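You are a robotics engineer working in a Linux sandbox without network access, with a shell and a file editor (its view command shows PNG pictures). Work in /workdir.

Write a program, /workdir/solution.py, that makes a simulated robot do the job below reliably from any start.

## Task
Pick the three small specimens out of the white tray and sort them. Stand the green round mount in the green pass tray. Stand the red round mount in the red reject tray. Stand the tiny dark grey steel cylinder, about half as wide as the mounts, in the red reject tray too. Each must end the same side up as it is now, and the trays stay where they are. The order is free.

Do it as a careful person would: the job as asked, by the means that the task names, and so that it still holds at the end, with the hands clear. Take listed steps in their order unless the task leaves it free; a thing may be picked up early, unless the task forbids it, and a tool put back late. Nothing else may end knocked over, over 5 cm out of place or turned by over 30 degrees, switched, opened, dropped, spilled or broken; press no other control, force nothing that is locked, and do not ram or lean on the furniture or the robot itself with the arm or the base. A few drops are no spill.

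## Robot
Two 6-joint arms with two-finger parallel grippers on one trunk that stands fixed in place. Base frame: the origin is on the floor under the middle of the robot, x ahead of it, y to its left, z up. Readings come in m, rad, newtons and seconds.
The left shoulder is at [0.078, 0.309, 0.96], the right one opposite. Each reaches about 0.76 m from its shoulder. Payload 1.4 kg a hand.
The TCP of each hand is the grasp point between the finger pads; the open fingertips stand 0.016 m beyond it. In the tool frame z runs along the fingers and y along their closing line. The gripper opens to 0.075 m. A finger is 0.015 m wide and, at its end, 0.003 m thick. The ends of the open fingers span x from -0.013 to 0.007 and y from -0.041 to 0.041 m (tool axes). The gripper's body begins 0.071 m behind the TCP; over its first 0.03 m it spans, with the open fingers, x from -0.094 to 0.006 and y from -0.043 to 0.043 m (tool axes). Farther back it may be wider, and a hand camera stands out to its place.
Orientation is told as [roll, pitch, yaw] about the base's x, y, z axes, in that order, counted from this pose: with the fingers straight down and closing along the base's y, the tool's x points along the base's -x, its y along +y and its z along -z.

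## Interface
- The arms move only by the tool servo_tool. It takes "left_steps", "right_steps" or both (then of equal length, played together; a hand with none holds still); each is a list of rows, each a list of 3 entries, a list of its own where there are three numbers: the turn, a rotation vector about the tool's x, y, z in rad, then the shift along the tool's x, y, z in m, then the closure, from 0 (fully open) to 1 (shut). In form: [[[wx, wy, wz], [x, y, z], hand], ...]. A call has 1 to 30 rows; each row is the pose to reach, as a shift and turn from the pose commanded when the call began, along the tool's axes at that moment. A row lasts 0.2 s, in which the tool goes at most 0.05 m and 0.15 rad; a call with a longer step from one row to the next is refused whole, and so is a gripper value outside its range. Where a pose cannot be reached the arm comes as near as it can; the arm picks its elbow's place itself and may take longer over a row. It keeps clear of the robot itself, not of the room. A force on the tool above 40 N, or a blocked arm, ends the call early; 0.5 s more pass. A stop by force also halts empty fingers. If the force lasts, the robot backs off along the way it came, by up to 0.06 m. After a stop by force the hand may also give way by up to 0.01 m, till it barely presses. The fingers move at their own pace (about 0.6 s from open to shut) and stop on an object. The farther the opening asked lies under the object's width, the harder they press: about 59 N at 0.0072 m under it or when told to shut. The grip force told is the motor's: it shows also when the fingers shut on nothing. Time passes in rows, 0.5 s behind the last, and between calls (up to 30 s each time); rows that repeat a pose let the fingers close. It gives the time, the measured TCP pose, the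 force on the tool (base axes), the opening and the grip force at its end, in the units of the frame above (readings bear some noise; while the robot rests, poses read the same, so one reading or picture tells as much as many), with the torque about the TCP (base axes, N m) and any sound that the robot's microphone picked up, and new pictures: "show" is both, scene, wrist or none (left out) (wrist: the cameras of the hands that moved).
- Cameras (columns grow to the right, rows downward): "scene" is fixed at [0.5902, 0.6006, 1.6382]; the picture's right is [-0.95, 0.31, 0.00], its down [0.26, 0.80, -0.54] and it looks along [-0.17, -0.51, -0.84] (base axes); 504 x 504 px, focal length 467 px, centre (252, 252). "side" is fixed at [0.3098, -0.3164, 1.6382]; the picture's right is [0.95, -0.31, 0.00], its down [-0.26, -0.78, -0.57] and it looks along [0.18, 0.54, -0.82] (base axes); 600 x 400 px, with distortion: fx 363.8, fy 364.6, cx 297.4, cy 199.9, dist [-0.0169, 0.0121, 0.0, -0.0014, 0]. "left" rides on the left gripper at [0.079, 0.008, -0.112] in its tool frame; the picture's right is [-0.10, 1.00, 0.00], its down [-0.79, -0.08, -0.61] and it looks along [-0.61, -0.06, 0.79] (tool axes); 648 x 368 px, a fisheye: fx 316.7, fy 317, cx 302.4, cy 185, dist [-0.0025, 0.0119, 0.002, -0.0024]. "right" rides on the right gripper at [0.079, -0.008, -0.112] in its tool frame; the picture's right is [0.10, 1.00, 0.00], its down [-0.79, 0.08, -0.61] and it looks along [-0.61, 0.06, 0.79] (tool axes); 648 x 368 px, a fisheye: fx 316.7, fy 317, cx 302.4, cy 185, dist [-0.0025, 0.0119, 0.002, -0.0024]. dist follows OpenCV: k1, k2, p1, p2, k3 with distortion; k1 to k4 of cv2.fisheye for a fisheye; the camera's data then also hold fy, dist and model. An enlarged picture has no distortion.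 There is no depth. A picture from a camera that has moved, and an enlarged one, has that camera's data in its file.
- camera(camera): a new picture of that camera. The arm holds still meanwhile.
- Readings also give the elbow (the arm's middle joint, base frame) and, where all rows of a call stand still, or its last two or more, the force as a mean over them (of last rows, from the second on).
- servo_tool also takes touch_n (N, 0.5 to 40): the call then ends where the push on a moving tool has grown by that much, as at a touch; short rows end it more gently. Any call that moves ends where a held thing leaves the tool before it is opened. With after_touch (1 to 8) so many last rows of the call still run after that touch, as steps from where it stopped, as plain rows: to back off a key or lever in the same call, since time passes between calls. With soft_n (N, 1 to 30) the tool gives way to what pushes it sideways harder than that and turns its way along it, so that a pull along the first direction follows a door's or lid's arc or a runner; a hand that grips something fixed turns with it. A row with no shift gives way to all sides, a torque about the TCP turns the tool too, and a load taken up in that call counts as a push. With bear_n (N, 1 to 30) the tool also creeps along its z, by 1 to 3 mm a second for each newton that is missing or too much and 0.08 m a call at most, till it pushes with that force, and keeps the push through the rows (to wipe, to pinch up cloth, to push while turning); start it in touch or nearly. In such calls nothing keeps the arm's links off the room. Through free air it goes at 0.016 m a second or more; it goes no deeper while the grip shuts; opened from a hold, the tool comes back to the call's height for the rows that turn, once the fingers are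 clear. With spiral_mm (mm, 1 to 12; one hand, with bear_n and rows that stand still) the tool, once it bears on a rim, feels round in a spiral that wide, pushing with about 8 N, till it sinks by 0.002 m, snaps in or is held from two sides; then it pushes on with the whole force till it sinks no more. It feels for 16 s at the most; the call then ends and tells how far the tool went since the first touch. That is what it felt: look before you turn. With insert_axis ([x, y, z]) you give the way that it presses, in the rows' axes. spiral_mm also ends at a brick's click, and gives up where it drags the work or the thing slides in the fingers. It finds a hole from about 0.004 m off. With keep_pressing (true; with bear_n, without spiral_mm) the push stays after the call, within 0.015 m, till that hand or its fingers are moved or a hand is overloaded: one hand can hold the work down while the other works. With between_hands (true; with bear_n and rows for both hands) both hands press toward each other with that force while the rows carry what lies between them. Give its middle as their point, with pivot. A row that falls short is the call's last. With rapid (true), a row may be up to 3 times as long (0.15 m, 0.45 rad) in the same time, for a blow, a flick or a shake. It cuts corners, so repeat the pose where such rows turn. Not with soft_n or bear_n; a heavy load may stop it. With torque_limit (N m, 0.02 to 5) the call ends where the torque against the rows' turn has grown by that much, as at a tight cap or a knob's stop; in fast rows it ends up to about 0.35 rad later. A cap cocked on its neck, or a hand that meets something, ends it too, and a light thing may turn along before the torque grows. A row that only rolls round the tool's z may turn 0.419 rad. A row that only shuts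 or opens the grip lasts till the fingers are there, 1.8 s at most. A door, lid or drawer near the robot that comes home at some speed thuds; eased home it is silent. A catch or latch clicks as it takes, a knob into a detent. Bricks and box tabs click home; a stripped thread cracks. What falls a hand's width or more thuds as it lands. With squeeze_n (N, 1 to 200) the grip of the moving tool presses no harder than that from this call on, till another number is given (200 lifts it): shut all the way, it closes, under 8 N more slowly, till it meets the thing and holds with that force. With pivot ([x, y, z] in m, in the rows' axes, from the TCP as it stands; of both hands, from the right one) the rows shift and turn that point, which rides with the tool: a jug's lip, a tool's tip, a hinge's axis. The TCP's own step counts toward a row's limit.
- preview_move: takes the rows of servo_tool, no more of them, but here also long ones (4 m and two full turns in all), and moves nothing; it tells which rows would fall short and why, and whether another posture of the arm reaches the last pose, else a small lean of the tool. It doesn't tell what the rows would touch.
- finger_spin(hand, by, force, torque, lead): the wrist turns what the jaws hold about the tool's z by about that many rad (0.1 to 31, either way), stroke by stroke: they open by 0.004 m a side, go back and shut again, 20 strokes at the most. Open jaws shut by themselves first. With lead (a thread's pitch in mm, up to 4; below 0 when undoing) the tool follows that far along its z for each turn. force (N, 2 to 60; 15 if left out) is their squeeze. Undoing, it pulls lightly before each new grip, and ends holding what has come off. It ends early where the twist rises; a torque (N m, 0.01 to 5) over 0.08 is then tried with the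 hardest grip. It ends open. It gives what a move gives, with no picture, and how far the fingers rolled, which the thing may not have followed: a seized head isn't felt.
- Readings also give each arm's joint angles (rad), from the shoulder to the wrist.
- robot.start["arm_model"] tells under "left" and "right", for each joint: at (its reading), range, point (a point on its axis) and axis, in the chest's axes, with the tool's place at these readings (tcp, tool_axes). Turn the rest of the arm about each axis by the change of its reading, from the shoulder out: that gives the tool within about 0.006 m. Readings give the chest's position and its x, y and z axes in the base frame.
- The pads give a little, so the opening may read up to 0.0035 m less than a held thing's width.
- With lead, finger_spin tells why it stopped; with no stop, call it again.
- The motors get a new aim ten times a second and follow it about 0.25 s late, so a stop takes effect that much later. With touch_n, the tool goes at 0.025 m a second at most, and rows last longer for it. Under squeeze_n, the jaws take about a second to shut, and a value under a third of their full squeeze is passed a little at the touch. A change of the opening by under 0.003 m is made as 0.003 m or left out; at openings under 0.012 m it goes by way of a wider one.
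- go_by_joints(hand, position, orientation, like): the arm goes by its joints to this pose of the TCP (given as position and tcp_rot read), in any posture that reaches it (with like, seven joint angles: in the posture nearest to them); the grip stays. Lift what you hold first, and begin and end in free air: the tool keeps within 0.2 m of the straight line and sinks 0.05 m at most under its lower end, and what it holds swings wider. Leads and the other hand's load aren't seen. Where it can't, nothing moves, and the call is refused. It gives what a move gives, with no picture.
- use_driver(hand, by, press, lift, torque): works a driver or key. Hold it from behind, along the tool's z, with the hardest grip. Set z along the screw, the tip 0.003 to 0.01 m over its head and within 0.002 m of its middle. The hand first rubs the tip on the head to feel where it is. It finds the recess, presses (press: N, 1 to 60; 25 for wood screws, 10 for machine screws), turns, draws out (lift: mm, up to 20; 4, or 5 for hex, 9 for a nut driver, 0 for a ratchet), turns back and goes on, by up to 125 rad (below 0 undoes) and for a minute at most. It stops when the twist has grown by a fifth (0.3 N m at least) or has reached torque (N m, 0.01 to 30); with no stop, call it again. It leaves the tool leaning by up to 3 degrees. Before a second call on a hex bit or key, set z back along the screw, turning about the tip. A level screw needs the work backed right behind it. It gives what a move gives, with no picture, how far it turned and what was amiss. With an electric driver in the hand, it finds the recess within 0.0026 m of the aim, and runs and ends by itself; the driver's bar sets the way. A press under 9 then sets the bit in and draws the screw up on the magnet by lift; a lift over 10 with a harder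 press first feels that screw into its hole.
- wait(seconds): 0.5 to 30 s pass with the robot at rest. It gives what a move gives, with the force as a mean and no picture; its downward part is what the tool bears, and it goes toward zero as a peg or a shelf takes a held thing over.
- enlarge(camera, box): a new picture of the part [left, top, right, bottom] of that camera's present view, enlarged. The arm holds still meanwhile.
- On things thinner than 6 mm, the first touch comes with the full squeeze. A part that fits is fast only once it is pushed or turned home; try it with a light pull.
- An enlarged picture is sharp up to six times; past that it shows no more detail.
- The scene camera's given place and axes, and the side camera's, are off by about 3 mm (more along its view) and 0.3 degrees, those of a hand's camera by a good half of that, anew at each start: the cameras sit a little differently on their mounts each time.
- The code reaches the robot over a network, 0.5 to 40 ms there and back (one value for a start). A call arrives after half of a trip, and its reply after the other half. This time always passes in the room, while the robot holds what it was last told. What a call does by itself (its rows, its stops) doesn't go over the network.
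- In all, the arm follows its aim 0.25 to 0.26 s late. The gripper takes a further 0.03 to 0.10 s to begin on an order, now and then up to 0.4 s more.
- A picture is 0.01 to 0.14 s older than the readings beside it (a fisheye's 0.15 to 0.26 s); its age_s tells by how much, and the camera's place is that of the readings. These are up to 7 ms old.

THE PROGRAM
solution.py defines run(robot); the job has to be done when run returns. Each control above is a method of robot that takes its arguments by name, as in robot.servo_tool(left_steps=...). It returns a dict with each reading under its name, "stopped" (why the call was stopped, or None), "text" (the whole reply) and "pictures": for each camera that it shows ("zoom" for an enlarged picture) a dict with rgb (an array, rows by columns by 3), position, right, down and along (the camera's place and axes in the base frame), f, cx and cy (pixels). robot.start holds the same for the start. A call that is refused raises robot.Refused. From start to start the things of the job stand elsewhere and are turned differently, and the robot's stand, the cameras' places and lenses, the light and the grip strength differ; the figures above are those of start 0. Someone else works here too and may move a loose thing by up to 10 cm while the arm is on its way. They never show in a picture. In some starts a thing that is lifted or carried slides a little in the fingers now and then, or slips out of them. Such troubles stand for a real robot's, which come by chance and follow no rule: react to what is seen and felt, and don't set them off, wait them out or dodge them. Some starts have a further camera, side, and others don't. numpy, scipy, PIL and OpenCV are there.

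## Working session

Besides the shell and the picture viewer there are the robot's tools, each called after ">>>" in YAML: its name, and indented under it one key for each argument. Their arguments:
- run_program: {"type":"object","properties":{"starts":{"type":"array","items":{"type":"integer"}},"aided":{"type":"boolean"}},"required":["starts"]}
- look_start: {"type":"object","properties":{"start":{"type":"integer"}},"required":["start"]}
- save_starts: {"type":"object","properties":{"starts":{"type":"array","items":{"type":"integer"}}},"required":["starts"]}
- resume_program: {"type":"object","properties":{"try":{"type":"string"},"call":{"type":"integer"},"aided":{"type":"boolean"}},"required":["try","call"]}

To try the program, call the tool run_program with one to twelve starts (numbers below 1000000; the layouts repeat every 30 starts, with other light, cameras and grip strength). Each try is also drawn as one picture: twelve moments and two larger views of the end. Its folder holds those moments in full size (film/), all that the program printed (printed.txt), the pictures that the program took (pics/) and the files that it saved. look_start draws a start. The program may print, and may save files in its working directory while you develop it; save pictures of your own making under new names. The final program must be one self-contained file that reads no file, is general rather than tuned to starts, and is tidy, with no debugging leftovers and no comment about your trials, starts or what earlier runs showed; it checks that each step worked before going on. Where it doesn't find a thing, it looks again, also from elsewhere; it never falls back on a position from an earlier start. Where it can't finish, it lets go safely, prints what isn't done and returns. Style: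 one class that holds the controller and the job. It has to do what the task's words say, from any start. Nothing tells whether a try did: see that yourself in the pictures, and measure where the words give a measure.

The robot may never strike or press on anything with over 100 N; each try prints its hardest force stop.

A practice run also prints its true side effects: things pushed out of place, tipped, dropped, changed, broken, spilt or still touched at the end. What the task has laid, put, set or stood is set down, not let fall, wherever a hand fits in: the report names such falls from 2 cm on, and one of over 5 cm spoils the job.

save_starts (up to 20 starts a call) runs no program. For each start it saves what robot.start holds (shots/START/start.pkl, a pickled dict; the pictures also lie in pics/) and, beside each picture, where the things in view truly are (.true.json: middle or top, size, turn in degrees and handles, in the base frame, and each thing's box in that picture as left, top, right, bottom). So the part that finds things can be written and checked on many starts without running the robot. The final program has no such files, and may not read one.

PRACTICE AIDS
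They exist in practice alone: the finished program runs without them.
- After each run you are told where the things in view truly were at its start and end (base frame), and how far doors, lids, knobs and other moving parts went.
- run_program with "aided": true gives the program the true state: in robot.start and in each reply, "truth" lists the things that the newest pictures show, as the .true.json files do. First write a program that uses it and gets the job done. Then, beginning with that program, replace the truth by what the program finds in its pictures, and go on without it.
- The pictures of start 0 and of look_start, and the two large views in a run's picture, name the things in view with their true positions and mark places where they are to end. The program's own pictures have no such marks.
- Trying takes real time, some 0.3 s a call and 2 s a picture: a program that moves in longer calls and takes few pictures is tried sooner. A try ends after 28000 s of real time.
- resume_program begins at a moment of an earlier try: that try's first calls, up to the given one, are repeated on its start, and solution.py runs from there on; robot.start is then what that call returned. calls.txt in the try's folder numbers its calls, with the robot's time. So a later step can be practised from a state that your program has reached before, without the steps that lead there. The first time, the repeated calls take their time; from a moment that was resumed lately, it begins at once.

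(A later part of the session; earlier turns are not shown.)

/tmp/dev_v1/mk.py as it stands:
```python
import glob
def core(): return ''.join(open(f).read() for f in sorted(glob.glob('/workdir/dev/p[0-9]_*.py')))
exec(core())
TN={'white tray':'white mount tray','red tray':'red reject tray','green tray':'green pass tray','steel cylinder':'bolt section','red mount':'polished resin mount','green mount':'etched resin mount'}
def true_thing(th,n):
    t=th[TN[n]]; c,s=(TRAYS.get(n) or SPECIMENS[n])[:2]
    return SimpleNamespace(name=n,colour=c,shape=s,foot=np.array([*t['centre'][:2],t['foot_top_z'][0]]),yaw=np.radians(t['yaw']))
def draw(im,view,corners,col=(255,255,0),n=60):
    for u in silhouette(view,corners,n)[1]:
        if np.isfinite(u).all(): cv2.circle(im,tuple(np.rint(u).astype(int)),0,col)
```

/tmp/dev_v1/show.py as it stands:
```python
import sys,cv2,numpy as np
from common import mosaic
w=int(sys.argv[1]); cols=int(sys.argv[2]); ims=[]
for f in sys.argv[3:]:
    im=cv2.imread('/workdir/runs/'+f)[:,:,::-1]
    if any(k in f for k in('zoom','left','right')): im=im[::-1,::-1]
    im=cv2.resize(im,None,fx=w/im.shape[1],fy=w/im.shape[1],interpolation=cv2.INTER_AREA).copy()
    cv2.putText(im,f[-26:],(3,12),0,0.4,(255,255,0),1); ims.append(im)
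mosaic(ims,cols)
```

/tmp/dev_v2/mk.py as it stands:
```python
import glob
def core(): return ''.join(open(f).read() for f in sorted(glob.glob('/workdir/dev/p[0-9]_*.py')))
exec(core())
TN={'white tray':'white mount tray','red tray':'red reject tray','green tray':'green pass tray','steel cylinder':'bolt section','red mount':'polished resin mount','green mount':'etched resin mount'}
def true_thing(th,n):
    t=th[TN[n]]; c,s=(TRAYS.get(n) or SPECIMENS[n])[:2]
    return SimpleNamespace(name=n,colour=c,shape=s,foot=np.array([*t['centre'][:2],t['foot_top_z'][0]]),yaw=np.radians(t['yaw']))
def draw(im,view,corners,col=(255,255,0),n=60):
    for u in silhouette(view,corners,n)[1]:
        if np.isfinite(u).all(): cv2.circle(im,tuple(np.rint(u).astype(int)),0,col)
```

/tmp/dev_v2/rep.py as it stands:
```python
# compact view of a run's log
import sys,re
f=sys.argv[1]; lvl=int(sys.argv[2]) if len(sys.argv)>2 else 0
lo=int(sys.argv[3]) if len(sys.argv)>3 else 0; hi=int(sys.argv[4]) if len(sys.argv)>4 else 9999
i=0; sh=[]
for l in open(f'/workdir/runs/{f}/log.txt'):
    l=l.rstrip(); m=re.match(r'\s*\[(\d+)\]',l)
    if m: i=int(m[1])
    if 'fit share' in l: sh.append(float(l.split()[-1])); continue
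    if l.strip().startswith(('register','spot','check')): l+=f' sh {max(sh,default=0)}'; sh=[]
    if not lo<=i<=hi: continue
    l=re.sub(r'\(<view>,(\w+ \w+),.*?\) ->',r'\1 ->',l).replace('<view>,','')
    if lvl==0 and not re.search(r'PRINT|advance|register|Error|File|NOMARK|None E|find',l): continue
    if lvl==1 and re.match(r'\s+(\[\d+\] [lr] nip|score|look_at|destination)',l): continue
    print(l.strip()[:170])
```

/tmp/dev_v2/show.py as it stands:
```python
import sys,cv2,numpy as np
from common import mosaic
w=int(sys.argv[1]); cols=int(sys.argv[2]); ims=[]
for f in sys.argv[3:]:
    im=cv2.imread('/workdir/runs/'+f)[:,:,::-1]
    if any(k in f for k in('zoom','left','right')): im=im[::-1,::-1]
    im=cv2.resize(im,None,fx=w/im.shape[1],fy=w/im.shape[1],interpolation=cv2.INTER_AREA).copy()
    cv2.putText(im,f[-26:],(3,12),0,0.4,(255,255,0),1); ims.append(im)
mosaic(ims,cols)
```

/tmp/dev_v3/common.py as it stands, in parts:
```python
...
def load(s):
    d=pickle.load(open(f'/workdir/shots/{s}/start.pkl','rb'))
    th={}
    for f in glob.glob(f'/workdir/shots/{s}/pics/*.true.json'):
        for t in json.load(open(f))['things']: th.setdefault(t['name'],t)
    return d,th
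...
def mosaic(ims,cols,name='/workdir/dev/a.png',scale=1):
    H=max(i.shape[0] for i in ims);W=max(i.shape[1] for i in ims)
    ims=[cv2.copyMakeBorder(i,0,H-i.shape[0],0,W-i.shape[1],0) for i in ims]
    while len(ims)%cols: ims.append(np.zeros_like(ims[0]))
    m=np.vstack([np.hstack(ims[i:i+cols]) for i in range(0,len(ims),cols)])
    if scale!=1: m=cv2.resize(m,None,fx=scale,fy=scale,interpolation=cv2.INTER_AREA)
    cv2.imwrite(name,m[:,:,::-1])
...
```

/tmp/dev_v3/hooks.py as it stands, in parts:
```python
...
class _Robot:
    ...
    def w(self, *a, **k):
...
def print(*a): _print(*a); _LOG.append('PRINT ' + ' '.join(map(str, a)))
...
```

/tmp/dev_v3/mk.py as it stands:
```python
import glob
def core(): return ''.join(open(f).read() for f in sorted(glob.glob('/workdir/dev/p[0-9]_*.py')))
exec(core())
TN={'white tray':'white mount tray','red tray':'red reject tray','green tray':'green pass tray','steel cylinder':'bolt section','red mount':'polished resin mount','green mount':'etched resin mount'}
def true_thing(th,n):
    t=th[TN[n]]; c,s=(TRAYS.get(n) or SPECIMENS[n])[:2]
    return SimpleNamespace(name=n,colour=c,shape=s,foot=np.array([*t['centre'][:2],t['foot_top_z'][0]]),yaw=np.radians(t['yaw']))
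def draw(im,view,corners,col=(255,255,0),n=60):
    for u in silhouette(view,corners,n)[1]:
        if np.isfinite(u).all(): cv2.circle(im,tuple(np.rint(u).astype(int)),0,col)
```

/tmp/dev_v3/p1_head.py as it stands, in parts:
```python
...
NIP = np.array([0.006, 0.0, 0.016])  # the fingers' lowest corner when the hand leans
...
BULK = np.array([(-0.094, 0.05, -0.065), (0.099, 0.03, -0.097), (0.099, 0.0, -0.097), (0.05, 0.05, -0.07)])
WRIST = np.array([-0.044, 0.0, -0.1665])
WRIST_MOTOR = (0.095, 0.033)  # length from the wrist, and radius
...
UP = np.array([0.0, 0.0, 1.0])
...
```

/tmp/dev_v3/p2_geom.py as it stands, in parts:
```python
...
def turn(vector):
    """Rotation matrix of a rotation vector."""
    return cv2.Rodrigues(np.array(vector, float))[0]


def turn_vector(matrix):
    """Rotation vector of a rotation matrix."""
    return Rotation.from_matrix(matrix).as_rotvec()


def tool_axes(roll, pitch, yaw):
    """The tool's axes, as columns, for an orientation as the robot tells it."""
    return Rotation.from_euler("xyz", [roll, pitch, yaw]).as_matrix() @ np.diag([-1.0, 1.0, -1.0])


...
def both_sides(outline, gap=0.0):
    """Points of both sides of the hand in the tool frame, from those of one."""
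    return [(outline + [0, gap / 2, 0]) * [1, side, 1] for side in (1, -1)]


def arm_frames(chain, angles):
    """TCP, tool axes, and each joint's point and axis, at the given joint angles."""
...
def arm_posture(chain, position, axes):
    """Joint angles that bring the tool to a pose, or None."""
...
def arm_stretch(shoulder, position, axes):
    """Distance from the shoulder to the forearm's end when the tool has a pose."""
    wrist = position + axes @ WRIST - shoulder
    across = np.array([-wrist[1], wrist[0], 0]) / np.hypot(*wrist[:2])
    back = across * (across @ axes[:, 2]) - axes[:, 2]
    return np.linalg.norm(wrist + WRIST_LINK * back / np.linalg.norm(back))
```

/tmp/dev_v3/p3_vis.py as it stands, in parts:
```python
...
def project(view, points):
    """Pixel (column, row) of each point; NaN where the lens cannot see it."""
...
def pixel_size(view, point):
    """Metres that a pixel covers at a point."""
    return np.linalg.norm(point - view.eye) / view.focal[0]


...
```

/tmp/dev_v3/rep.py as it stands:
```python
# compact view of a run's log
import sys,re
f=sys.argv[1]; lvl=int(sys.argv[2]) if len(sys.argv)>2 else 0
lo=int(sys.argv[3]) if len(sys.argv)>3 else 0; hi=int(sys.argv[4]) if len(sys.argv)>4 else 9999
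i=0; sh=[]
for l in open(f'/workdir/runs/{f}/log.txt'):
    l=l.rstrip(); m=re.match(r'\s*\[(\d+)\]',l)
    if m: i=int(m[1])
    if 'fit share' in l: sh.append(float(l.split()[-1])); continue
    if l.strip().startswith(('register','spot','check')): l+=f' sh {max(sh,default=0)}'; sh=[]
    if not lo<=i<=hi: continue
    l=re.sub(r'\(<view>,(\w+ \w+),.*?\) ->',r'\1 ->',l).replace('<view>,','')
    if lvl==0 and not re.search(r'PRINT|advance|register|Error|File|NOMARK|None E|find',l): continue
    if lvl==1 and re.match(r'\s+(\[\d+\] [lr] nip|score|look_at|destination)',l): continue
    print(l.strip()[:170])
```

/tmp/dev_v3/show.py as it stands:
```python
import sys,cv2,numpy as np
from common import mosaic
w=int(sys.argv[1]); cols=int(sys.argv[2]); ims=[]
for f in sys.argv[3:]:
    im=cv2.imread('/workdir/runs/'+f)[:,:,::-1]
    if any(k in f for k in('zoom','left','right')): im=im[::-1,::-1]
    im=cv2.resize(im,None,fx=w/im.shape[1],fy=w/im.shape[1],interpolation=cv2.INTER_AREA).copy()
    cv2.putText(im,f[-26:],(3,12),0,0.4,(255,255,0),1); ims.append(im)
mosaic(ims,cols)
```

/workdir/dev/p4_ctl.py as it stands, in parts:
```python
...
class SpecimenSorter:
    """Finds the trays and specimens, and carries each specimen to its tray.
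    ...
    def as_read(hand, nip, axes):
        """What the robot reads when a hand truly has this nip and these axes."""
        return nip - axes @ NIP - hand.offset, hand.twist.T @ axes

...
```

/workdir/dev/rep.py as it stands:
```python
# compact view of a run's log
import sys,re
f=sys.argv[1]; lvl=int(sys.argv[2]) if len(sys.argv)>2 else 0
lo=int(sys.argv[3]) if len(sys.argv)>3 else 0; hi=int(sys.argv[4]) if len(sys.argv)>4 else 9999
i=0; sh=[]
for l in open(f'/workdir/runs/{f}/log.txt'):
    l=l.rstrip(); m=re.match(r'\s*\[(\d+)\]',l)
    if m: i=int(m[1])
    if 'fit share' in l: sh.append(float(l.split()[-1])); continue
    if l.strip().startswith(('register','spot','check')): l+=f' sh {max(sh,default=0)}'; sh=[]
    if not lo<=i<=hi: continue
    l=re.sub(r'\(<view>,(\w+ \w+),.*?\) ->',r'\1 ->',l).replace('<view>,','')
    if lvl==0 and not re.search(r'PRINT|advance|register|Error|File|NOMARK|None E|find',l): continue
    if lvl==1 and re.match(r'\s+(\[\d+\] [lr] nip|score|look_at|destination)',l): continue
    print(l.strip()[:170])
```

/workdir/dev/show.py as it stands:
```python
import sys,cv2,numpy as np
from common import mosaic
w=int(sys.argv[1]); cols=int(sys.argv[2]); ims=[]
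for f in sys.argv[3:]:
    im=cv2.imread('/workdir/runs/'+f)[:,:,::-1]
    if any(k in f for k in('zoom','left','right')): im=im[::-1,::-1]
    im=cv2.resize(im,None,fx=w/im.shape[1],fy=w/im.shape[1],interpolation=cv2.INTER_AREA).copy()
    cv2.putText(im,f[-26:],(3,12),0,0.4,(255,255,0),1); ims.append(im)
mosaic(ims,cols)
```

>>> run_program:
  starts: [42,43,46,48,49]
  aided: true

```text
start 42: the program ran to its end; ended at 128 s after 104 calls; force stops 0; side effects: etched mount tipped; bright mount tipped; section tipped; etched resin mount was let fall 4 cm into its place; picture: runs/011_start42/film.png
truly, at the start (base frame, m): etched resin mount middle [0.423, 0.341, 0.814], turned -61.0 degrees; green pass tray middle [0.452, -0.204, 0.811], turned 32.0 degrees; polished resin mount middle [0.477, 0.289, 0.814], turned -101.0 degrees; red reject tray middle [0.435, 0.091, 0.811], turned 76.0 degrees; bolt section middle [0.43, 0.239, 0.809], turned 180.0 degrees; spectrometer power switch middle [0.515, -0.07, 0.885], turned to 0.0 degrees (shut 0.0, open 70.0); spectrometer spark button middle [0.523, 0.15, 0.89], slid to -0.0 (shut 0.0, open 0.003); spectrometer setting sample middle [0.47, 0.609, 0.807], turned -100.0 degrees; white mount tray middle [0.45, 0.289, 0.807], turned -90.0 degrees
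truly, at the end (base frame, m): etched resin mount middle [0.424, 0.185, 0.815], turned -105.0 degrees; green pass tray middle [0.452, -0.204, 0.811], turned 32.0 degrees; polished resin mount middle [0.4, 0.092, 0.814], turned -18.0 degrees; red reject tray middle [0.434, 0.091, 0.811], turned 75.0 degrees; bolt section middle [0.487, 0.17, 0.808], turned 127.0 degrees; spectrometer spark button middle [0.523, 0.15, 0.89], slid to -0.0 (shut 0.0, open 0.003); white mount tray middle [0.45, 0.289, 0.807], turned -90.0 degrees; second hardness bench drawer middle [0.54, 0.26, 0.665], slid to 0.0 (shut 0.0, open 0.38); spectrometer power switch middle [0.515, -0.07, 0.885], turned to 0.0 degrees (shut 0.0, open 70.0); steel test disc middle [0.443, -0.638, 0.811], turned -93.0 degrees; steel test disc middle [0.497, -0.638, 0.811], turned -106.0 degrees; micro tester start button middle [0.603, -0.43, 0.865], slid to -0.0 (shut 0.0, open 0.003); micro tester power switch middle [0.595, -0.52, 0.858], turned to 0.0 degrees (shut 0.0, open 70.0); steel test disc middle [0.443, -0.7, 0.811], turned -109.0 degrees; blue disc tray middle [0.47, -0.7, 0.807], turned -90.0 degrees; steel test disc middle [0.497, -0.7, 0.811], turned -110.0 degrees
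truly, parts that move: spectrometer power switch turns from 0 (shut) to 70 (open) degrees: 0 at the start, 0 to 0 on the way, 0 at the end; spectrometer spark button slides from 0 (shut) to 3 (open) mm: -0 at the start, -0 to -0 on the way, -0 at the end; microscope picture button slides from 0 (shut) to 3 (open) mm: -0 at the start, -0 to -0 on the way, -0 at the end; micro tester start button slides from 0 (shut) to 3 (open) mm: -0 at the start, -0 to -0 on the way, -0 at the end; micro tester power switch turns from 0 (shut) to 70 (open) degrees: 0 at the start, 0 to 0 on the way, 0 at the end; second hardness bench drawer slides from 0 (shut) to 380 (open) mm: 0 at the start, 0 to 0 on the way, 0 at the end
steel cylinder red tray [0.449 0.167 0.845] {'centre': [0.46, 0.193, 0.808], 'size': [0.016, 0.016, 0.01], 'yaw': -105.0, 'tilt': 90, 'foot_top_z': [0.797, 0.819]}
red mount red tray [0.428 0.16  0.848] {'centre': [0.4, 0.092, 0.814], 'size': [0.03, 0.03, 0.02], 'yaw': -18.0, 'tilt': 180, 'foot_top_z': [0.804, 0.824]}
green mount red tray [0.448 0.184 0.848] {'centre': [0.424, 0.185, 0.815], 'size': [0.03, 0.03, 0.02], 'yaw': -105.0, 'tilt': 90, 'foot_top_z': [0.796, 0.834]}

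start 43: the program ran to its end; ended at 136 s after 107 calls; force stops 0; side effects: section tipped; polished resin mount was let fall 3 cm into its place; picture: runs/011_start43/film.png
truly, at the start (base frame, m): etched resin mount middle [0.423, 0.372, 0.814], turned -61.0 degrees; green pass tray middle [0.429, -0.055, 0.811], turned 84.0 degrees; polished resin mount middle [0.477, 0.32, 0.814], turned -101.0 degrees; red reject tray middle [0.446, 0.111, 0.811], turned 6.0 degrees; bolt section middle [0.43, 0.27, 0.809], turned 180.0 degrees; white mount tray middle [0.45, 0.32, 0.807], turned -90.0 degrees; spectrometer power switch middle [0.515, -0.07, 0.885], turned to 0.0 degrees (shut 0.0, open 70.0); spectrometer spark button middle [0.523, 0.15, 0.89], slid to -0.0 (shut 0.0, open 0.003); spectrometer setting sample middle [0.47, 0.64, 0.807], turned -100.0 degrees; second hardness bench drawer middle [0.54, 0.26, 0.665], slid to 0.0 (shut 0.0, open 0.38)
truly, at the end (base frame, m): etched resin mount middle [0.436, 0.187, 0.81], turned -125.0 degrees; green pass tray middle [0.429, -0.055, 0.811], turned 84.0 degrees; polished resin mount middle [0.462, 0.117, 0.814], turned 161.0 degrees; red reject tray middle [0.446, 0.111, 0.811], turned 6.0 degrees; bolt section middle [0.441, 0.142, 0.809], turned -165.0 degrees; spectrometer spark button middle [0.523, 0.15, 0.89], slid to -0.0 (shut 0.0, open 0.003); white mount tray middle [0.45, 0.32, 0.807], turned -90.0 degrees; second hardness bench drawer middle [0.54, 0.26, 0.665], slid to 0.0 (shut 0.0, open 0.38); spectrometer power switch middle [0.515, -0.07, 0.885], turned to 0.0 degrees (shut 0.0, open 70.0); steel test disc middle [0.443, -0.638, 0.811], turned -93.0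 degrees; steel test disc middle [0.497, -0.638, 0.811], turned -106.0 degrees; steel test disc middle [0.443, -0.7, 0.811], turned -109.0 degrees; micro tester start button middle [0.603, -0.43, 0.865], slid to -0.0 (shut 0.0, open 0.003); micro tester power switch middle [0.595, -0.52, 0.858], turned to 0.0 degrees (shut 0.0, open 70.0); blue disc tray middle [0.47, -0.7, 0.807], turned -90.0 degrees; steel test disc middle [0.497, -0.7, 0.811], turned -110.0 degrees
truly, parts that move: spectrometer power switch turns from 0 (shut) to 70 (open) degrees: 0 at the start, 0 to 0 on the way, 0 at the end; spectrometer spark button slides from 0 (shut) to 3 (open) mm: -0 at the start, -0 to -0 on the way, -0 at the end; second hardness bench drawer slides from 0 (shut) to 380 (open) mm: 0 at the start, 0 to 0 on the way, 0 at the end; microscope picture button slides from 0 (shut) to 3 (open) mm: -0 at the start, -0 to -0 on the way, -0 at the end; micro tester start button slides from 0 (shut) to 3 (open) mm: -0 at the start, -0 to -0 on the way, -0 at the end; micro tester power switch turns from 0 (shut) to 70 (open) degrees: 0 at the start, 0 to 0 on the way, 0 at the end
steel cylinder red tray [0.446 0.062 0.846] {'centre': [0.441, 0.142, 0.809], 'size': [0.016, 0.016, 0.01], 'yaw': -165.0, 'tilt': 180, 'foot_top_z': [0.804, 0.814]}
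red mount red tray [0.457 0.073 0.848] {'centre': [0.462, 0.117, 0.814], 'size': [0.03, 0.03, 0.02], 'yaw': 161.0, 'tilt': 0, 'foot_top_z': [0.804, 0.824]}
green mount red tray [0.443 0.186 0.848] {'centre': [0.436, 0.187, 0.81], 'size': [0.03, 0.03, 0.02], 'yaw': -125.0, 'tilt': 0, 'foot_top_z': [0.8, 0.82]}

start 46: the program ran to its end; ended at 132 s after 103 calls; force stops 0; side effects: etched mount tipped; bright mount tipped; etched resin mount was let fall 4 cm into its place; polished resin mount was let fall 3 cm into its place; picture: runs/011_start46/film.png
truly, at the start (base frame, m): etched resin mount middle [0.423, 0.387, 0.814], turned -61.0 degrees; green pass tray middle [0.445, -0.131, 0.811], turned -37.0 degrees; polished resin mount middle [0.477, 0.335, 0.814], turned -101.0 degrees; red reject tray middle [0.432, 0.135, 0.811], turned -130.0 degrees; bolt section middle [0.43, 0.285, 0.809], turned 180.0 degrees; white mount tray middle [0.45, 0.335, 0.807], turned -90.0 degrees; spectrometer power switch middle [0.515, -0.02, 0.885], turned to 0.0 degrees (shut 0.0, open 70.0); spectrometer setting sample middle [0.47, 0.655, 0.807], turned -100.0 degrees; second hardness bench drawer middle [0.54, 0.31, 0.665], slid to 0.0 (shut 0.0, open 0.38)
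truly, at the end (base frame, m): etched resin mount middle [0.484, 0.288, 0.814], turned -30.0 degrees; green pass tray middle [0.445, -0.131, 0.811], turned -37.0 degrees; polished resin mount middle [0.419, 0.112, 0.814], turned -156.0 degrees; red reject tray middle [0.432, 0.135, 0.811], turned -129.0 degrees; bolt section middle [0.447, 0.234, 0.805], turned -155.0 degrees; white mount tray middle [0.45, 0.335, 0.807], turned -90.0 degrees; spectrometer spark button middle [0.523, 0.2, 0.89], slid to -0.0 (shut 0.0, open 0.003); second hardness bench drawer middle [0.54, 0.31, 0.665], slid to 0.0 (shut 0.0, open 0.38); steel test disc middle [0.443, -0.588, 0.811], turned -93.0 degrees; spectrometer power switch middle [0.515, -0.02, 0.885], turned to 0.0 degrees (shut 0.0, open 70.0); steel test disc middle [0.443, -0.65, 0.811], turned -109.0 degrees; steel test disc middle [0.497, -0.588, 0.811], turned -106.0 degrees; blue disc tray middle [0.47, -0.65, 0.807], turned -90.0 degrees; steel test disc middle [0.497, -0.65, 0.811], turned -110.0 degrees; micro tester power switch middle [0.595, -0.47, 0.858], turned to 0.0 degrees (shut 0.0, open 70.0); steel test disc middle [0.443, -0.712, 0.811], turned -90.0 degrees
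truly, parts that move: spectrometer power switch turns from 0 (shut) to 70 (open) degrees: 0 at the start, 0 to 0 on the way, 0 at the end; second hardness bench drawer slides from 0 (shut) to 380 (open) mm: 0 at the start, 0 to 0 on the way, 0 at the end; micro tester power switch turns from 0 (shut) to 70 (open) degrees: 0 at the start, 0 to 0 on the way, 0 at the end; micro tester start button slides from 0 (shut) to 3 (open) mm: -0 at the start, -0 to -0 on the way, -0 at the end; spectrometer spark button slides from 0 (shut) to 3 (open) mm: -0 at the start, -0 to -0 on the way, -0 at the end
steel cylinder red tray [0.443 0.221 0.845] {'centre': [0.447, 0.234, 0.805], 'size': [0.016, 0.016, 0.01], 'yaw': -155.0, 'tilt': 0, 'foot_top_z': [0.8, 0.81]}
red mount red tray [0.446 0.082 0.848] {'centre': [0.389, 0.105, 0.814], 'size': [0.03, 0.03, 0.02], 'yaw': -155.0, 'tilt': 180, 'foot_top_z': [0.804, 0.824]}
green mount red tray [0.443 0.226 0.847] {'centre': [0.484, 0.288, 0.814], 'size': [0.03, 0.03, 0.02], 'yaw': -30.0, 'tilt': 180, 'foot_top_z': [0.804, 0.824]}

start 48: the program ran to its end; ended at 57 s after 47 calls; force stops 0; side effects: none; picture: runs/011_start48/film.png
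truly, at the start (base frame, m): etched resin mount middle [0.473, 0.377, 0.814], turned -61.0 degrees; green pass tray middle [0.481, -0.066, 0.811], turned -122.0 degrees; polished resin mount middle [0.527, 0.325, 0.814], turned -101.0 degrees; red reject tray middle [0.491, 0.138, 0.811], turned -85.0 degrees; bolt section middle [0.48, 0.275, 0.809], turned 180.0 degrees; spectrometer power switch middle [0.565, -0.07, 0.885], turned to 0.0 degrees (shut 0.0, open 70.0); spectrometer spark button middle [0.573, 0.15, 0.89], slid to -0.0 (shut 0.0, open 0.003); spectrometer setting sample middle [0.52, 0.645, 0.807], turned -100.0 degrees; white mount tray middle [0.5, 0.325, 0.807], turned -90.0 degrees
truly, at the end (base frame, m): etched resin mount middle [0.473, 0.377, 0.814], turned -61.0 degrees; green pass tray middle [0.481, -0.066, 0.811], turned -122.0 degrees; polished resin mount middle [0.527, 0.325, 0.814], turned -101.0 degrees; red reject tray middle [0.491, 0.138, 0.811], turned -85.0 degrees; bolt section middle [0.507, 0.362, 0.809], turned 178.0 degrees; white mount tray middle [0.5, 0.325, 0.807], turned -90.0 degrees; spectrometer spark button middle [0.573, 0.15, 0.89], slid to -0.0 (shut 0.0, open 0.003); second hardness bench drawer middle [0.59, 0.26, 0.665], slid to 0.0 (shut 0.0, open 0.38); spectrometer setting sample middle [0.52, 0.645, 0.807], turned -100.0 degrees; steel test disc middle [0.493, -0.638, 0.811], turned -93.0 degrees; steel test disc middle [0.547, -0.638, 0.811], turned -106.0 degrees; steel test disc middle [0.493, -0.7, 0.811], turned -109.0 degrees; micro tester start button middle [0.653, -0.43, 0.865], slid to -0.0 (shut 0.0, open 0.003); micro tester power switch middle [0.645, -0.52, 0.858], turned to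 0.0 degrees (shut 0.0, open 70.0); blue disc tray middle [0.52, -0.7, 0.807], turned -90.0 degrees; microscope picture button middle [0.653, 0.73, 0.865], slid to -0.0 (shut 0.0, open 0.003)
truly, parts that move: spectrometer power switch turns from 0 (shut) to 70 (open) degrees: 0 at the start, 0 to 0 on the way, 0 at the end; spectrometer spark button slides from 0 (shut) to 3 (open) mm: -0 at the start, -0 to -0 on the way, -0 at the end; micro tester start button slides from 0 (shut) to 3 (open) mm: -0 at the start, -0 to -0 on the way, -0 at the end; micro tester power switch turns from 0 (shut) to 70 (open) degrees: 0 at the start, 0 to 0 on the way, 0 at the end; second hardness bench drawer slides from 0 (shut) to 380 (open) mm: 0 at the start, 0 to 0 on the way, 0 at the end; spark stand clamp lever turns from -4 (shut) to 100 (open) degrees: 100 at the start, 100 to 100 on the way, 100 at the end; microscope focus dial turns from 0 (shut) to 240 (open) degrees: 0 at the start, 0 to 0 on the way, 0 at the end; microscope picture button slides from 0 (shut) to 3 (open) mm: -0 at the start, -0 to -0 on the way, -0 at the end
Trouble: the steel cylinder is not where it was.
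Trouble: the steel cylinder is not where it was.
Trouble: the steel cylinder is not where it was.
AttributeError: 'NoneType' object has no attribute 'shape'

start 49: the program ran to its end; ended at 135 s after 108 calls; force stops 0; side effects: etched mount tipped; bright mount tipped; section tipped; etched resin mount was let fall 4 cm into its place; polished resin mount was let fall 4 cm into its place; picture: runs/011_start49/film.png
truly, at the start (base frame, m): etched resin mount middle [0.473, 0.437, 0.814], turned -61.0 degrees; green pass tray middle [0.488, 0.022, 0.811], turned -102.0 degrees; polished resin mount middle [0.527, 0.385, 0.814], turned -101.0 degrees; red reject tray middle [0.507, 0.199, 0.811], turned 99.0 degrees; bolt section middle [0.48, 0.335, 0.809], turned 180.0 degrees; spectrometer power switch middle [0.565, -0.02, 0.885], turned to 0.0 degrees (shut 0.0, open 70.0); spectrometer spark button middle [0.573, 0.2, 0.89], slid to -0.0 (shut 0.0, open 0.003); white mount tray middle [0.5, 0.385, 0.807], turned -90.0 degrees; spectrometer setting sample middle [0.52, 0.705, 0.807], turned -100.0 degrees
truly, at the end (base frame, m): etched resin mount middle [0.478, 0.156, 0.819], turned 8.0 degrees; green pass tray middle [0.488, 0.022, 0.811], turned -102.0 degrees; polished resin mount middle [0.465, 0.291, 0.815], turned 180.0 degrees; red reject tray middle [0.507, 0.197, 0.811], turned 99.0 degrees; bolt section middle [0.502, 0.139, 0.809], turned -174.0 degrees; spectrometer spark button middle [0.573, 0.2, 0.89], slid to -0.0 (shut 0.0, open 0.003); spectrometer power switch middle [0.565, -0.02, 0.885], turned to 0.0 degrees (shut 0.0, open 70.0); white mount tray middle [0.5, 0.386, 0.807], turned -90.0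 degrees; second hardness bench drawer middle [0.59, 0.31, 0.665], slid to 0.0 (shut 0.0, open 0.38); steel test disc middle [0.493, -0.588, 0.811], turned -93.0 degrees; steel test disc middle [0.493, -0.65, 0.811], turned -109.0 degrees; steel test disc middle [0.547, -0.588, 0.811], turned -106.0 degrees; blue disc tray middle [0.52, -0.65, 0.807], turned -90.0 degrees; steel test disc middle [0.547, -0.65, 0.811], turned -110.0 degrees; steel test disc middle [0.493, -0.712, 0.811], turned -90.0 degrees; micro tester power switch middle [0.645, -0.47, 0.858], turned to 0.0 degrees (shut 0.0, open 70.0)
truly, parts that move: spectrometer power switch turns from 0 (shut) to 70 (open) degrees: 0 at the start, 0 to 0 on the way, 0 at the end; spectrometer spark button slides from 0 (shut) to 3 (open) mm: -0 at the start, -0 to -0 on the way, -0 at the end; micro tester power switch turns from 0 (shut) to 70 (open) degrees: 0 at the start, 0 to 0 on the way, 0 at the end; micro tester start button slides from 0 (shut) to 3 (open) mm: -0 at the start, -0 to -0 on the way, -0 at the end; second hardness bench drawer slides from 0 (shut) to 380 (open) mm: 0 at the start, 0 to 0 on the way, 0 at the end; spark stand clamp lever turns from -4 (shut) to 100 (open) degrees: 100 at the start, 100 to 100 on the way, 100 at the end; microscope picture button slides from 0 (shut) to 3 (open) mm: -0 at the start, -0 to -0 on the way, -0 at the end
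steel cylinder red tray [0.498 0.141 0.845] {'centre': [0.501, 0.14, 0.809], 'size': [0.016, 0.016, 0.01], 'yaw': -175.0, 'tilt': 180, 'foot_top_z': [0.804, 0.814]}
red mount red tray [0.48  0.281 0.846] {'centre': [0.465, 0.291, 0.815], 'size': [0.03, 0.03, 0.02], 'yaw': 180.0, 'tilt': 90, 'foot_top_z': [0.799, 0.831]}
green mount red tray [0.481 0.133 0.849] {'centre': [0.478, 0.156, 0.819], 'size': [0.03, 0.03, 0.02], 'yaw': 8.0, 'tilt': 90, 'foot_top_z': [0.799, 0.839]}
```

```bash
cd /workdir/dev; python3 rep.py 011_start48 1 | cut -c1-150 | grep -v "plan" | sed -n 10,60p; ls ../runs/011_start48/pics | grep png | tr '\n' ' '
```

```text
survey (red tray) -> None <white tray [495.2, 333.5, 800.0] 90  > <red mount [522.0, 334.1, 804.0] 0  [0.96 0.72 0.  ]> <green mount [468.2, 386.0, 80
[8] pic {'camera': 'scene'}
[9] pic {'camera': 'side'}
survey (green tray) -> None <white tray [495.2, 333.5, 800.0] 90  > <red mount [522.0, 334.1, 804.0] 0  [0.96 0.72 0.  ]> <green mount [468.2, 386.0, 
[9] t6.3 look_at (L,<white tray [495.2, 333.5, 800.0] 90  >,0.285)
[12] pic {'camera': 'left', 'box': [193, 65, 408, 280]}
check_camera (L) -> None [-3.9, -2.6, -0.1] sh 0.92
[13] pic {'camera': 'left'}
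register (L,white tray) -> True E [2.7, 0.4, -0.7] d [-8.1, 9.5, -3.6] nip [388.5, 343.8, 889.1] <white tray [495.2, 333.5, 800.0] 90  > sh 1.0
spot steel cylinder -> <steel cylinder [475.6, 283.3, 803.2] 0  [0.94 0.91 0.  ]> sh 0
[13] t12.7 pick (L,steel cylinder)
[17] pic {'camera': 'left', 'box': [208, 0, 373, 165]}
spot steel cylinder -> None sh 0
PRINT Trouble: the steel cylinder is not where it was.
[17] t21.3 free (L)
[17] t21.3 find (steel cylinder)
[20] pic {'camera': 'scene', 'box': [98, 278, 245, 425]}
spot steel cylinder -> <steel cylinder [501.4, 371.5, 803.5] 0  [0.91 0.92 0.  ]> sh 0
[20] t25.3 look_at (L,<white tray [495.2, 333.5, 800.0] 90  >,0.371)
[22] pic {'camera': 'left'}
register (L,white tray) -> True E [2.7, 0.4, -0.7] d [-8.2, 9.5, -3.5] nip [397.0, 333.3, 892.3] <white tray [495.2, 333.5, 800.0] 90  > sh 1.0
spot steel cylinder -> <steel cylinder [503.3, 370.8, 802.7] 0  [0.78 0.83 0.  ]> sh 0
[22] t28.0 pick (L,steel cylinder)
[25] pic {'camera': 'left', 'box': [198, 0, 371, 173]}
spot steel cylinder -> <steel cylinder [503.4, 372.8, 802.0] 0  [0.74 0.67 0.  ]> sh 0
measure (L,steel cylinder) -> None E [2.7, 0.4, -0.7] d [-8.2, 9.5, -1.5] nip [503.1, 372.1, 855.8]
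approach (L,steel cylinder) -> <grip 40 -15 0.0025 0.030>
lower (L,[503.4, 372.8, 818.5]) -> False
[30] pic {'camera': 'left', 'box': [197, 29, 384, 216]}
spot steel cylinder -> None sh 0
PRINT Trouble: the steel cylinder is not where it was.
[30] t36.9 free (L)
[32] t39.6 find (steel cylinder)
[35] pic {'camera': 'scene', 'box': [75, 316, 230, 471]}
spot steel cylinder -> <steel cylinder [501.4, 371.4, 803.5] 0  [0.92 0.93 0.  ]> sh 0
[35] t43.1 look_at (L,<white tray [495.2, 333.5, 800.0] 90  >,0.371)
[37] pic {'camera': 'left'}
register (L,white tray) -> True E [2.7, 0.4, -0.7] d [-8.3, 9.5, -3.6] nip [395.6, 337.3, 890.5] <white tray [495.2, 333.5, 800.0] 90  > sh 1.0
spot steel cylinder -> <steel cylinder [502.2, 370.6, 803.2] 0  [0.76 0.81 0.  ]> sh 0
[37] t45.7 pick (L,steel cylinder)
[40] pic {'camera': 'left', 'box': [203, 0, 375, 172]}
spot steel cylinder -> <steel cylinder [500.1, 374.3, 804.1] 0  [0.74 0.62 0.  ]> sh 0
measure (L,steel cylinder) -> None E [2.7, 0.4, -0.7] d [-8.3, 9.5, -3.7] nip [499.7, 370.4, 850.5]
approach (L,steel cylinder) -> <grip 40 -15 0.0025 0.030>
lower (L,[500.1, 374.3, 818.5]) -> False
[45] pic {'camera': 'left', 'box': [195, 31, 381, 217]}
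spot steel cylinder -> None sh 0
PRINT Trouble: the steel cylinder is not where it was.
[45] t54.5 free (L)
Traceback (most recent call last):
File "solution.py", line 1233, in run
000_left.png 000_right.png 000_scene.png 000_side.png 004_scene.png 005_side.png 006_zoom.png 007_scene.png 008_side.png 009_scene.png 010_side.png 013_zoom.png 014_left.png 019_zoom.png 023_zoom.png 025_left.png 029_zoom.png 035_zoom.png 041_zoom.png 043_left.png 047_zoom.png 053_zoom.png 
```

```bash
cd /workdir/dev; python3 show.py 400 3 011_start48/pics/025_left.png 011_start48/pics/029_zoom.png 011_start48/pics/035_zoom.png
```

```text
(no output)
```

View /workdir/dev/a.png

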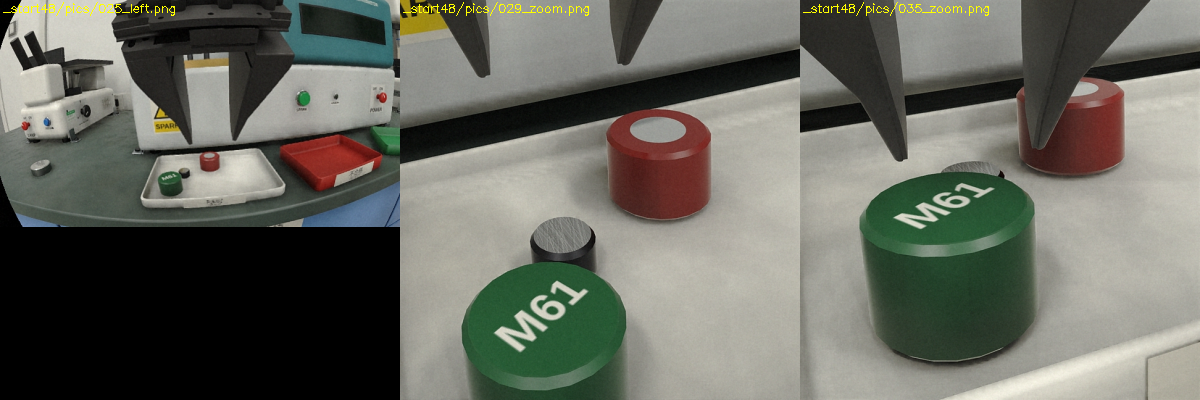

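```bash
cd /workdir/dev; cat > t20.py <<'E'
import pickle,glob,sys
from mk import *
from common import mosaic
ims=[]
for f in sorted(glob.glob(f'../runs/{sys.argv[1]}/drops.pkl')):
    for e in pickle.load(open(f,'rb')):
        c=np.array(e['truth']['centre'])
        for k,v in e['views']:
            p=project(v,c); w=int(0.035/pixel_size(v,c))
            im=cv2.resize(cv2.getRectSubPix(v.rgb.astype(np.uint8),(2*w,2*w),tuple(map(float,p))),(160,160),interpolation=cv2.INTER_CUBIC)
            if k!='fixed': im=im[::-1,::-1].copy()
            cv2.putText(im,f"{f.split('/')[2][-2:]}{e['name'][0]} {e['truth']['tilt']}",(2,12),0,0.4,(255,255,0),1); ims.append(im)
mosaic(ims,8)
E
python3 t20.py '011*'
```

```text
(no output)
```

View /workdir/dev/a.png

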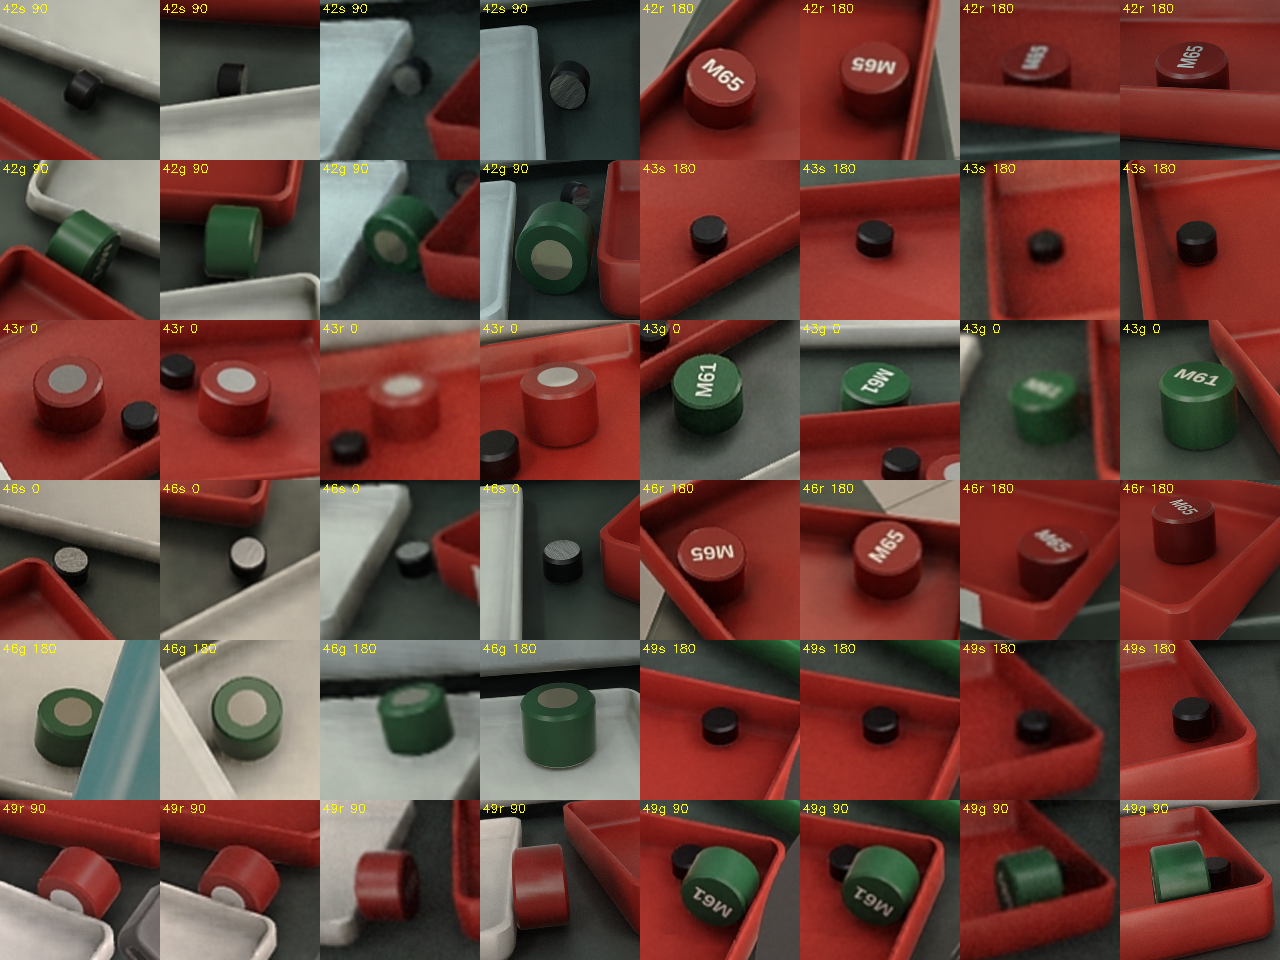

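```bash
cd /workdir/dev; cat > t21.py <<'E'
from common import load
from mk import *
d,th=load(1); S=SpecimenSorter(SimpleNamespace(start=d))
for h in S.hands: print(h.side,h.chain.axes[4].round(2),h.chain.limits[5])
h=S.hands[0]
def probe(nip,ax):
    p=S.as_read(h,nip,ax); q=arm_posture(h.chain,*p)
    if q is None: return 9,9,9
    bulk=((np.vstack(both_sides(BULK))-NIP)@ax.T)[:,0].max()
    motor=arm_frames(h.chain,q)[3][4]; w=ax@(WRIST-NIP)
    return arm_stretch(h.shoulder,*p),max(bulk,w[0]+WRIST_MOTOR[0]*motor[0]+WRIST_MOTOR[1]*np.hypot(*motor[1:])),abs(q[5])
for x in (0.42,0.47,0.52):
  for y in (-0.1,0.0,0.1,0.2,0.3,0.4):
    row=[]
    for yaw in (-165,-150,-135,-120,-105,-90,90,105,120,135,150):
        nip=np.array([x,y,.815]); B=tool_axes(0,np.radians(28),np.radians(yaw)); A=tool_axes(0,-np.radians(46),0)
        r=np.array([probe(nip+(0.03*UP if s<1 else 0),turn(turn_vector(B@A.T)*s)@A) for s in (.25,.5,.75,.9,1)]).max(0)
        row.append('-' if r[0]>1 else f'{r[0]*100:.0f}/{r[1]*100:.0f}')
    print(x,y,' '.join(f'{r:>6}' for r in row))
E
python3 t21.py; python3 - <<'E'
from common import *
print([(load(s)[1]['white mount tray']['centre'][:2]) for s in range(20)])
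E
```

```text
left [0.89 0.46 0.  ] [-2.05949  2.05949]
right [-0.97 -0.24 -0.01] [-2.05949  2.05949]
0.42 -0.1   50/4      -      -      -      -      -      -      -      -      -      -
0.42 0.0   41/4   45/4   49/4   53/5      -      -      -      -      -      -      -
0.42 0.1      -   37/4   41/4   45/5   48/7   52/9  38/10      -      -      -      -
0.42 0.2      -      -   34/4   38/5   42/7  45/10  38/10   34/7      -      -      -
0.42 0.3      -      -      -   33/5   37/8  40/10  40/10   37/8   33/5      -      -
0.42 0.4      -      -      -      -   34/7  38/10  45/10   42/7   38/5   34/4      -
0.47 -0.1   52/4      -      -      -      -      -      -      -      -      -      -
0.47 0.0      -   48/4   52/4      -      -      -  46/10      -      -      -      -
0.47 0.1      -   40/4   44/4   48/5   52/7      -  43/10      -      -      -      -
0.47 0.2      -      -   38/4   42/5   46/7  49/10  42/10   39/7      -      -      -
0.47 0.3      -      -      -   37/5   41/8  45/10  45/10   41/8   37/5      -      -
0.47 0.4      -      -      -      -   39/7  42/10  49/10   46/7   42/5   38/4      -
0.52 -0.1      -      -      -      -      -      -      -      -      -      -      -
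0.52 0.0      -   51/4      -      -      -      -  50/10      -      -      -      -
0.52 0.1      -   44/4   48/4   52/5      -      -  47/10   45/8      -      -      -
0.52 0.2      -      -   42/4   46/5   50/8      -  47/10   44/7      -      -      -
0.52 0.3      -      -      -   42/5   46/8  49/10  49/10   46/8   42/5      -      -
0.52 0.4      -      -      -      -   44/7  47/10      -   50/8   46/5   42/4      -
[[0.55, 0.407], [0.55, 0.065], [0.45, 0.069], [0.5, 0.182], [0.45, 0.067], [0.5, 0.233], [0.45, 0.163], [0.45, 0.284], [0.45, 0.044], [0.5, 0.31], [0.45, 0.06], [0.45, 0.023], [0.45, 0.289], [0.45, 0.32], [0.45, 0.066], [0.5, 0.347], [0.45, 0.335], [0.55, 0.204], [0.5, 0.325], [0.5, 0.385]]
```

```bash
cd /workdir/dev; cat >> t21.py <<'E'
print()
for yaw in (-150,-135,-120,-105,-90):
    nip=np.array([0.45,0.1 if yaw<-110 else 0.3,.815]); B=tool_axes(0,np.radians(28),np.radians(yaw)); A=tool_axes(0,-np.radians(46),0)
    out=[]
    for s in (.25,.5,.65,.8,.9,1):
        ax=turn(turn_vector(B@A.T)*s)@A; r=probe(nip+(0.03*UP if s<1 else 0),ax)
        out.append(f"{r[0]*100:.0f}/{r[1]*100:.0f}/{((np.vstack(both_sides(BULK))-NIP)@ax.T)[:,2].min()*1000:.0f}")
    print(yaw,out)
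E
python3 t21.py | tail -5
```

```text
-150 ['35/3/27', '38/2/44', '39/1/40', '39/2/28', '39/3/24', '38/4/25']
-135 ['36/4/32', '40/4/49', '42/2/46', '43/3/32', '43/3/27', '42/4/25']
-120 ['37/5/36', '42/5/54', '44/5/51', '46/4/36', '47/4/29', '46/4/25']
-105 ['31/5/39', '36/7/58', '38/7/56', '39/8/40', '39/7/31', '39/7/25']
-90 ['32/5/42', '38/8/62', '40/9/60', '42/10/43', '43/10/33', '43/10/25']
```

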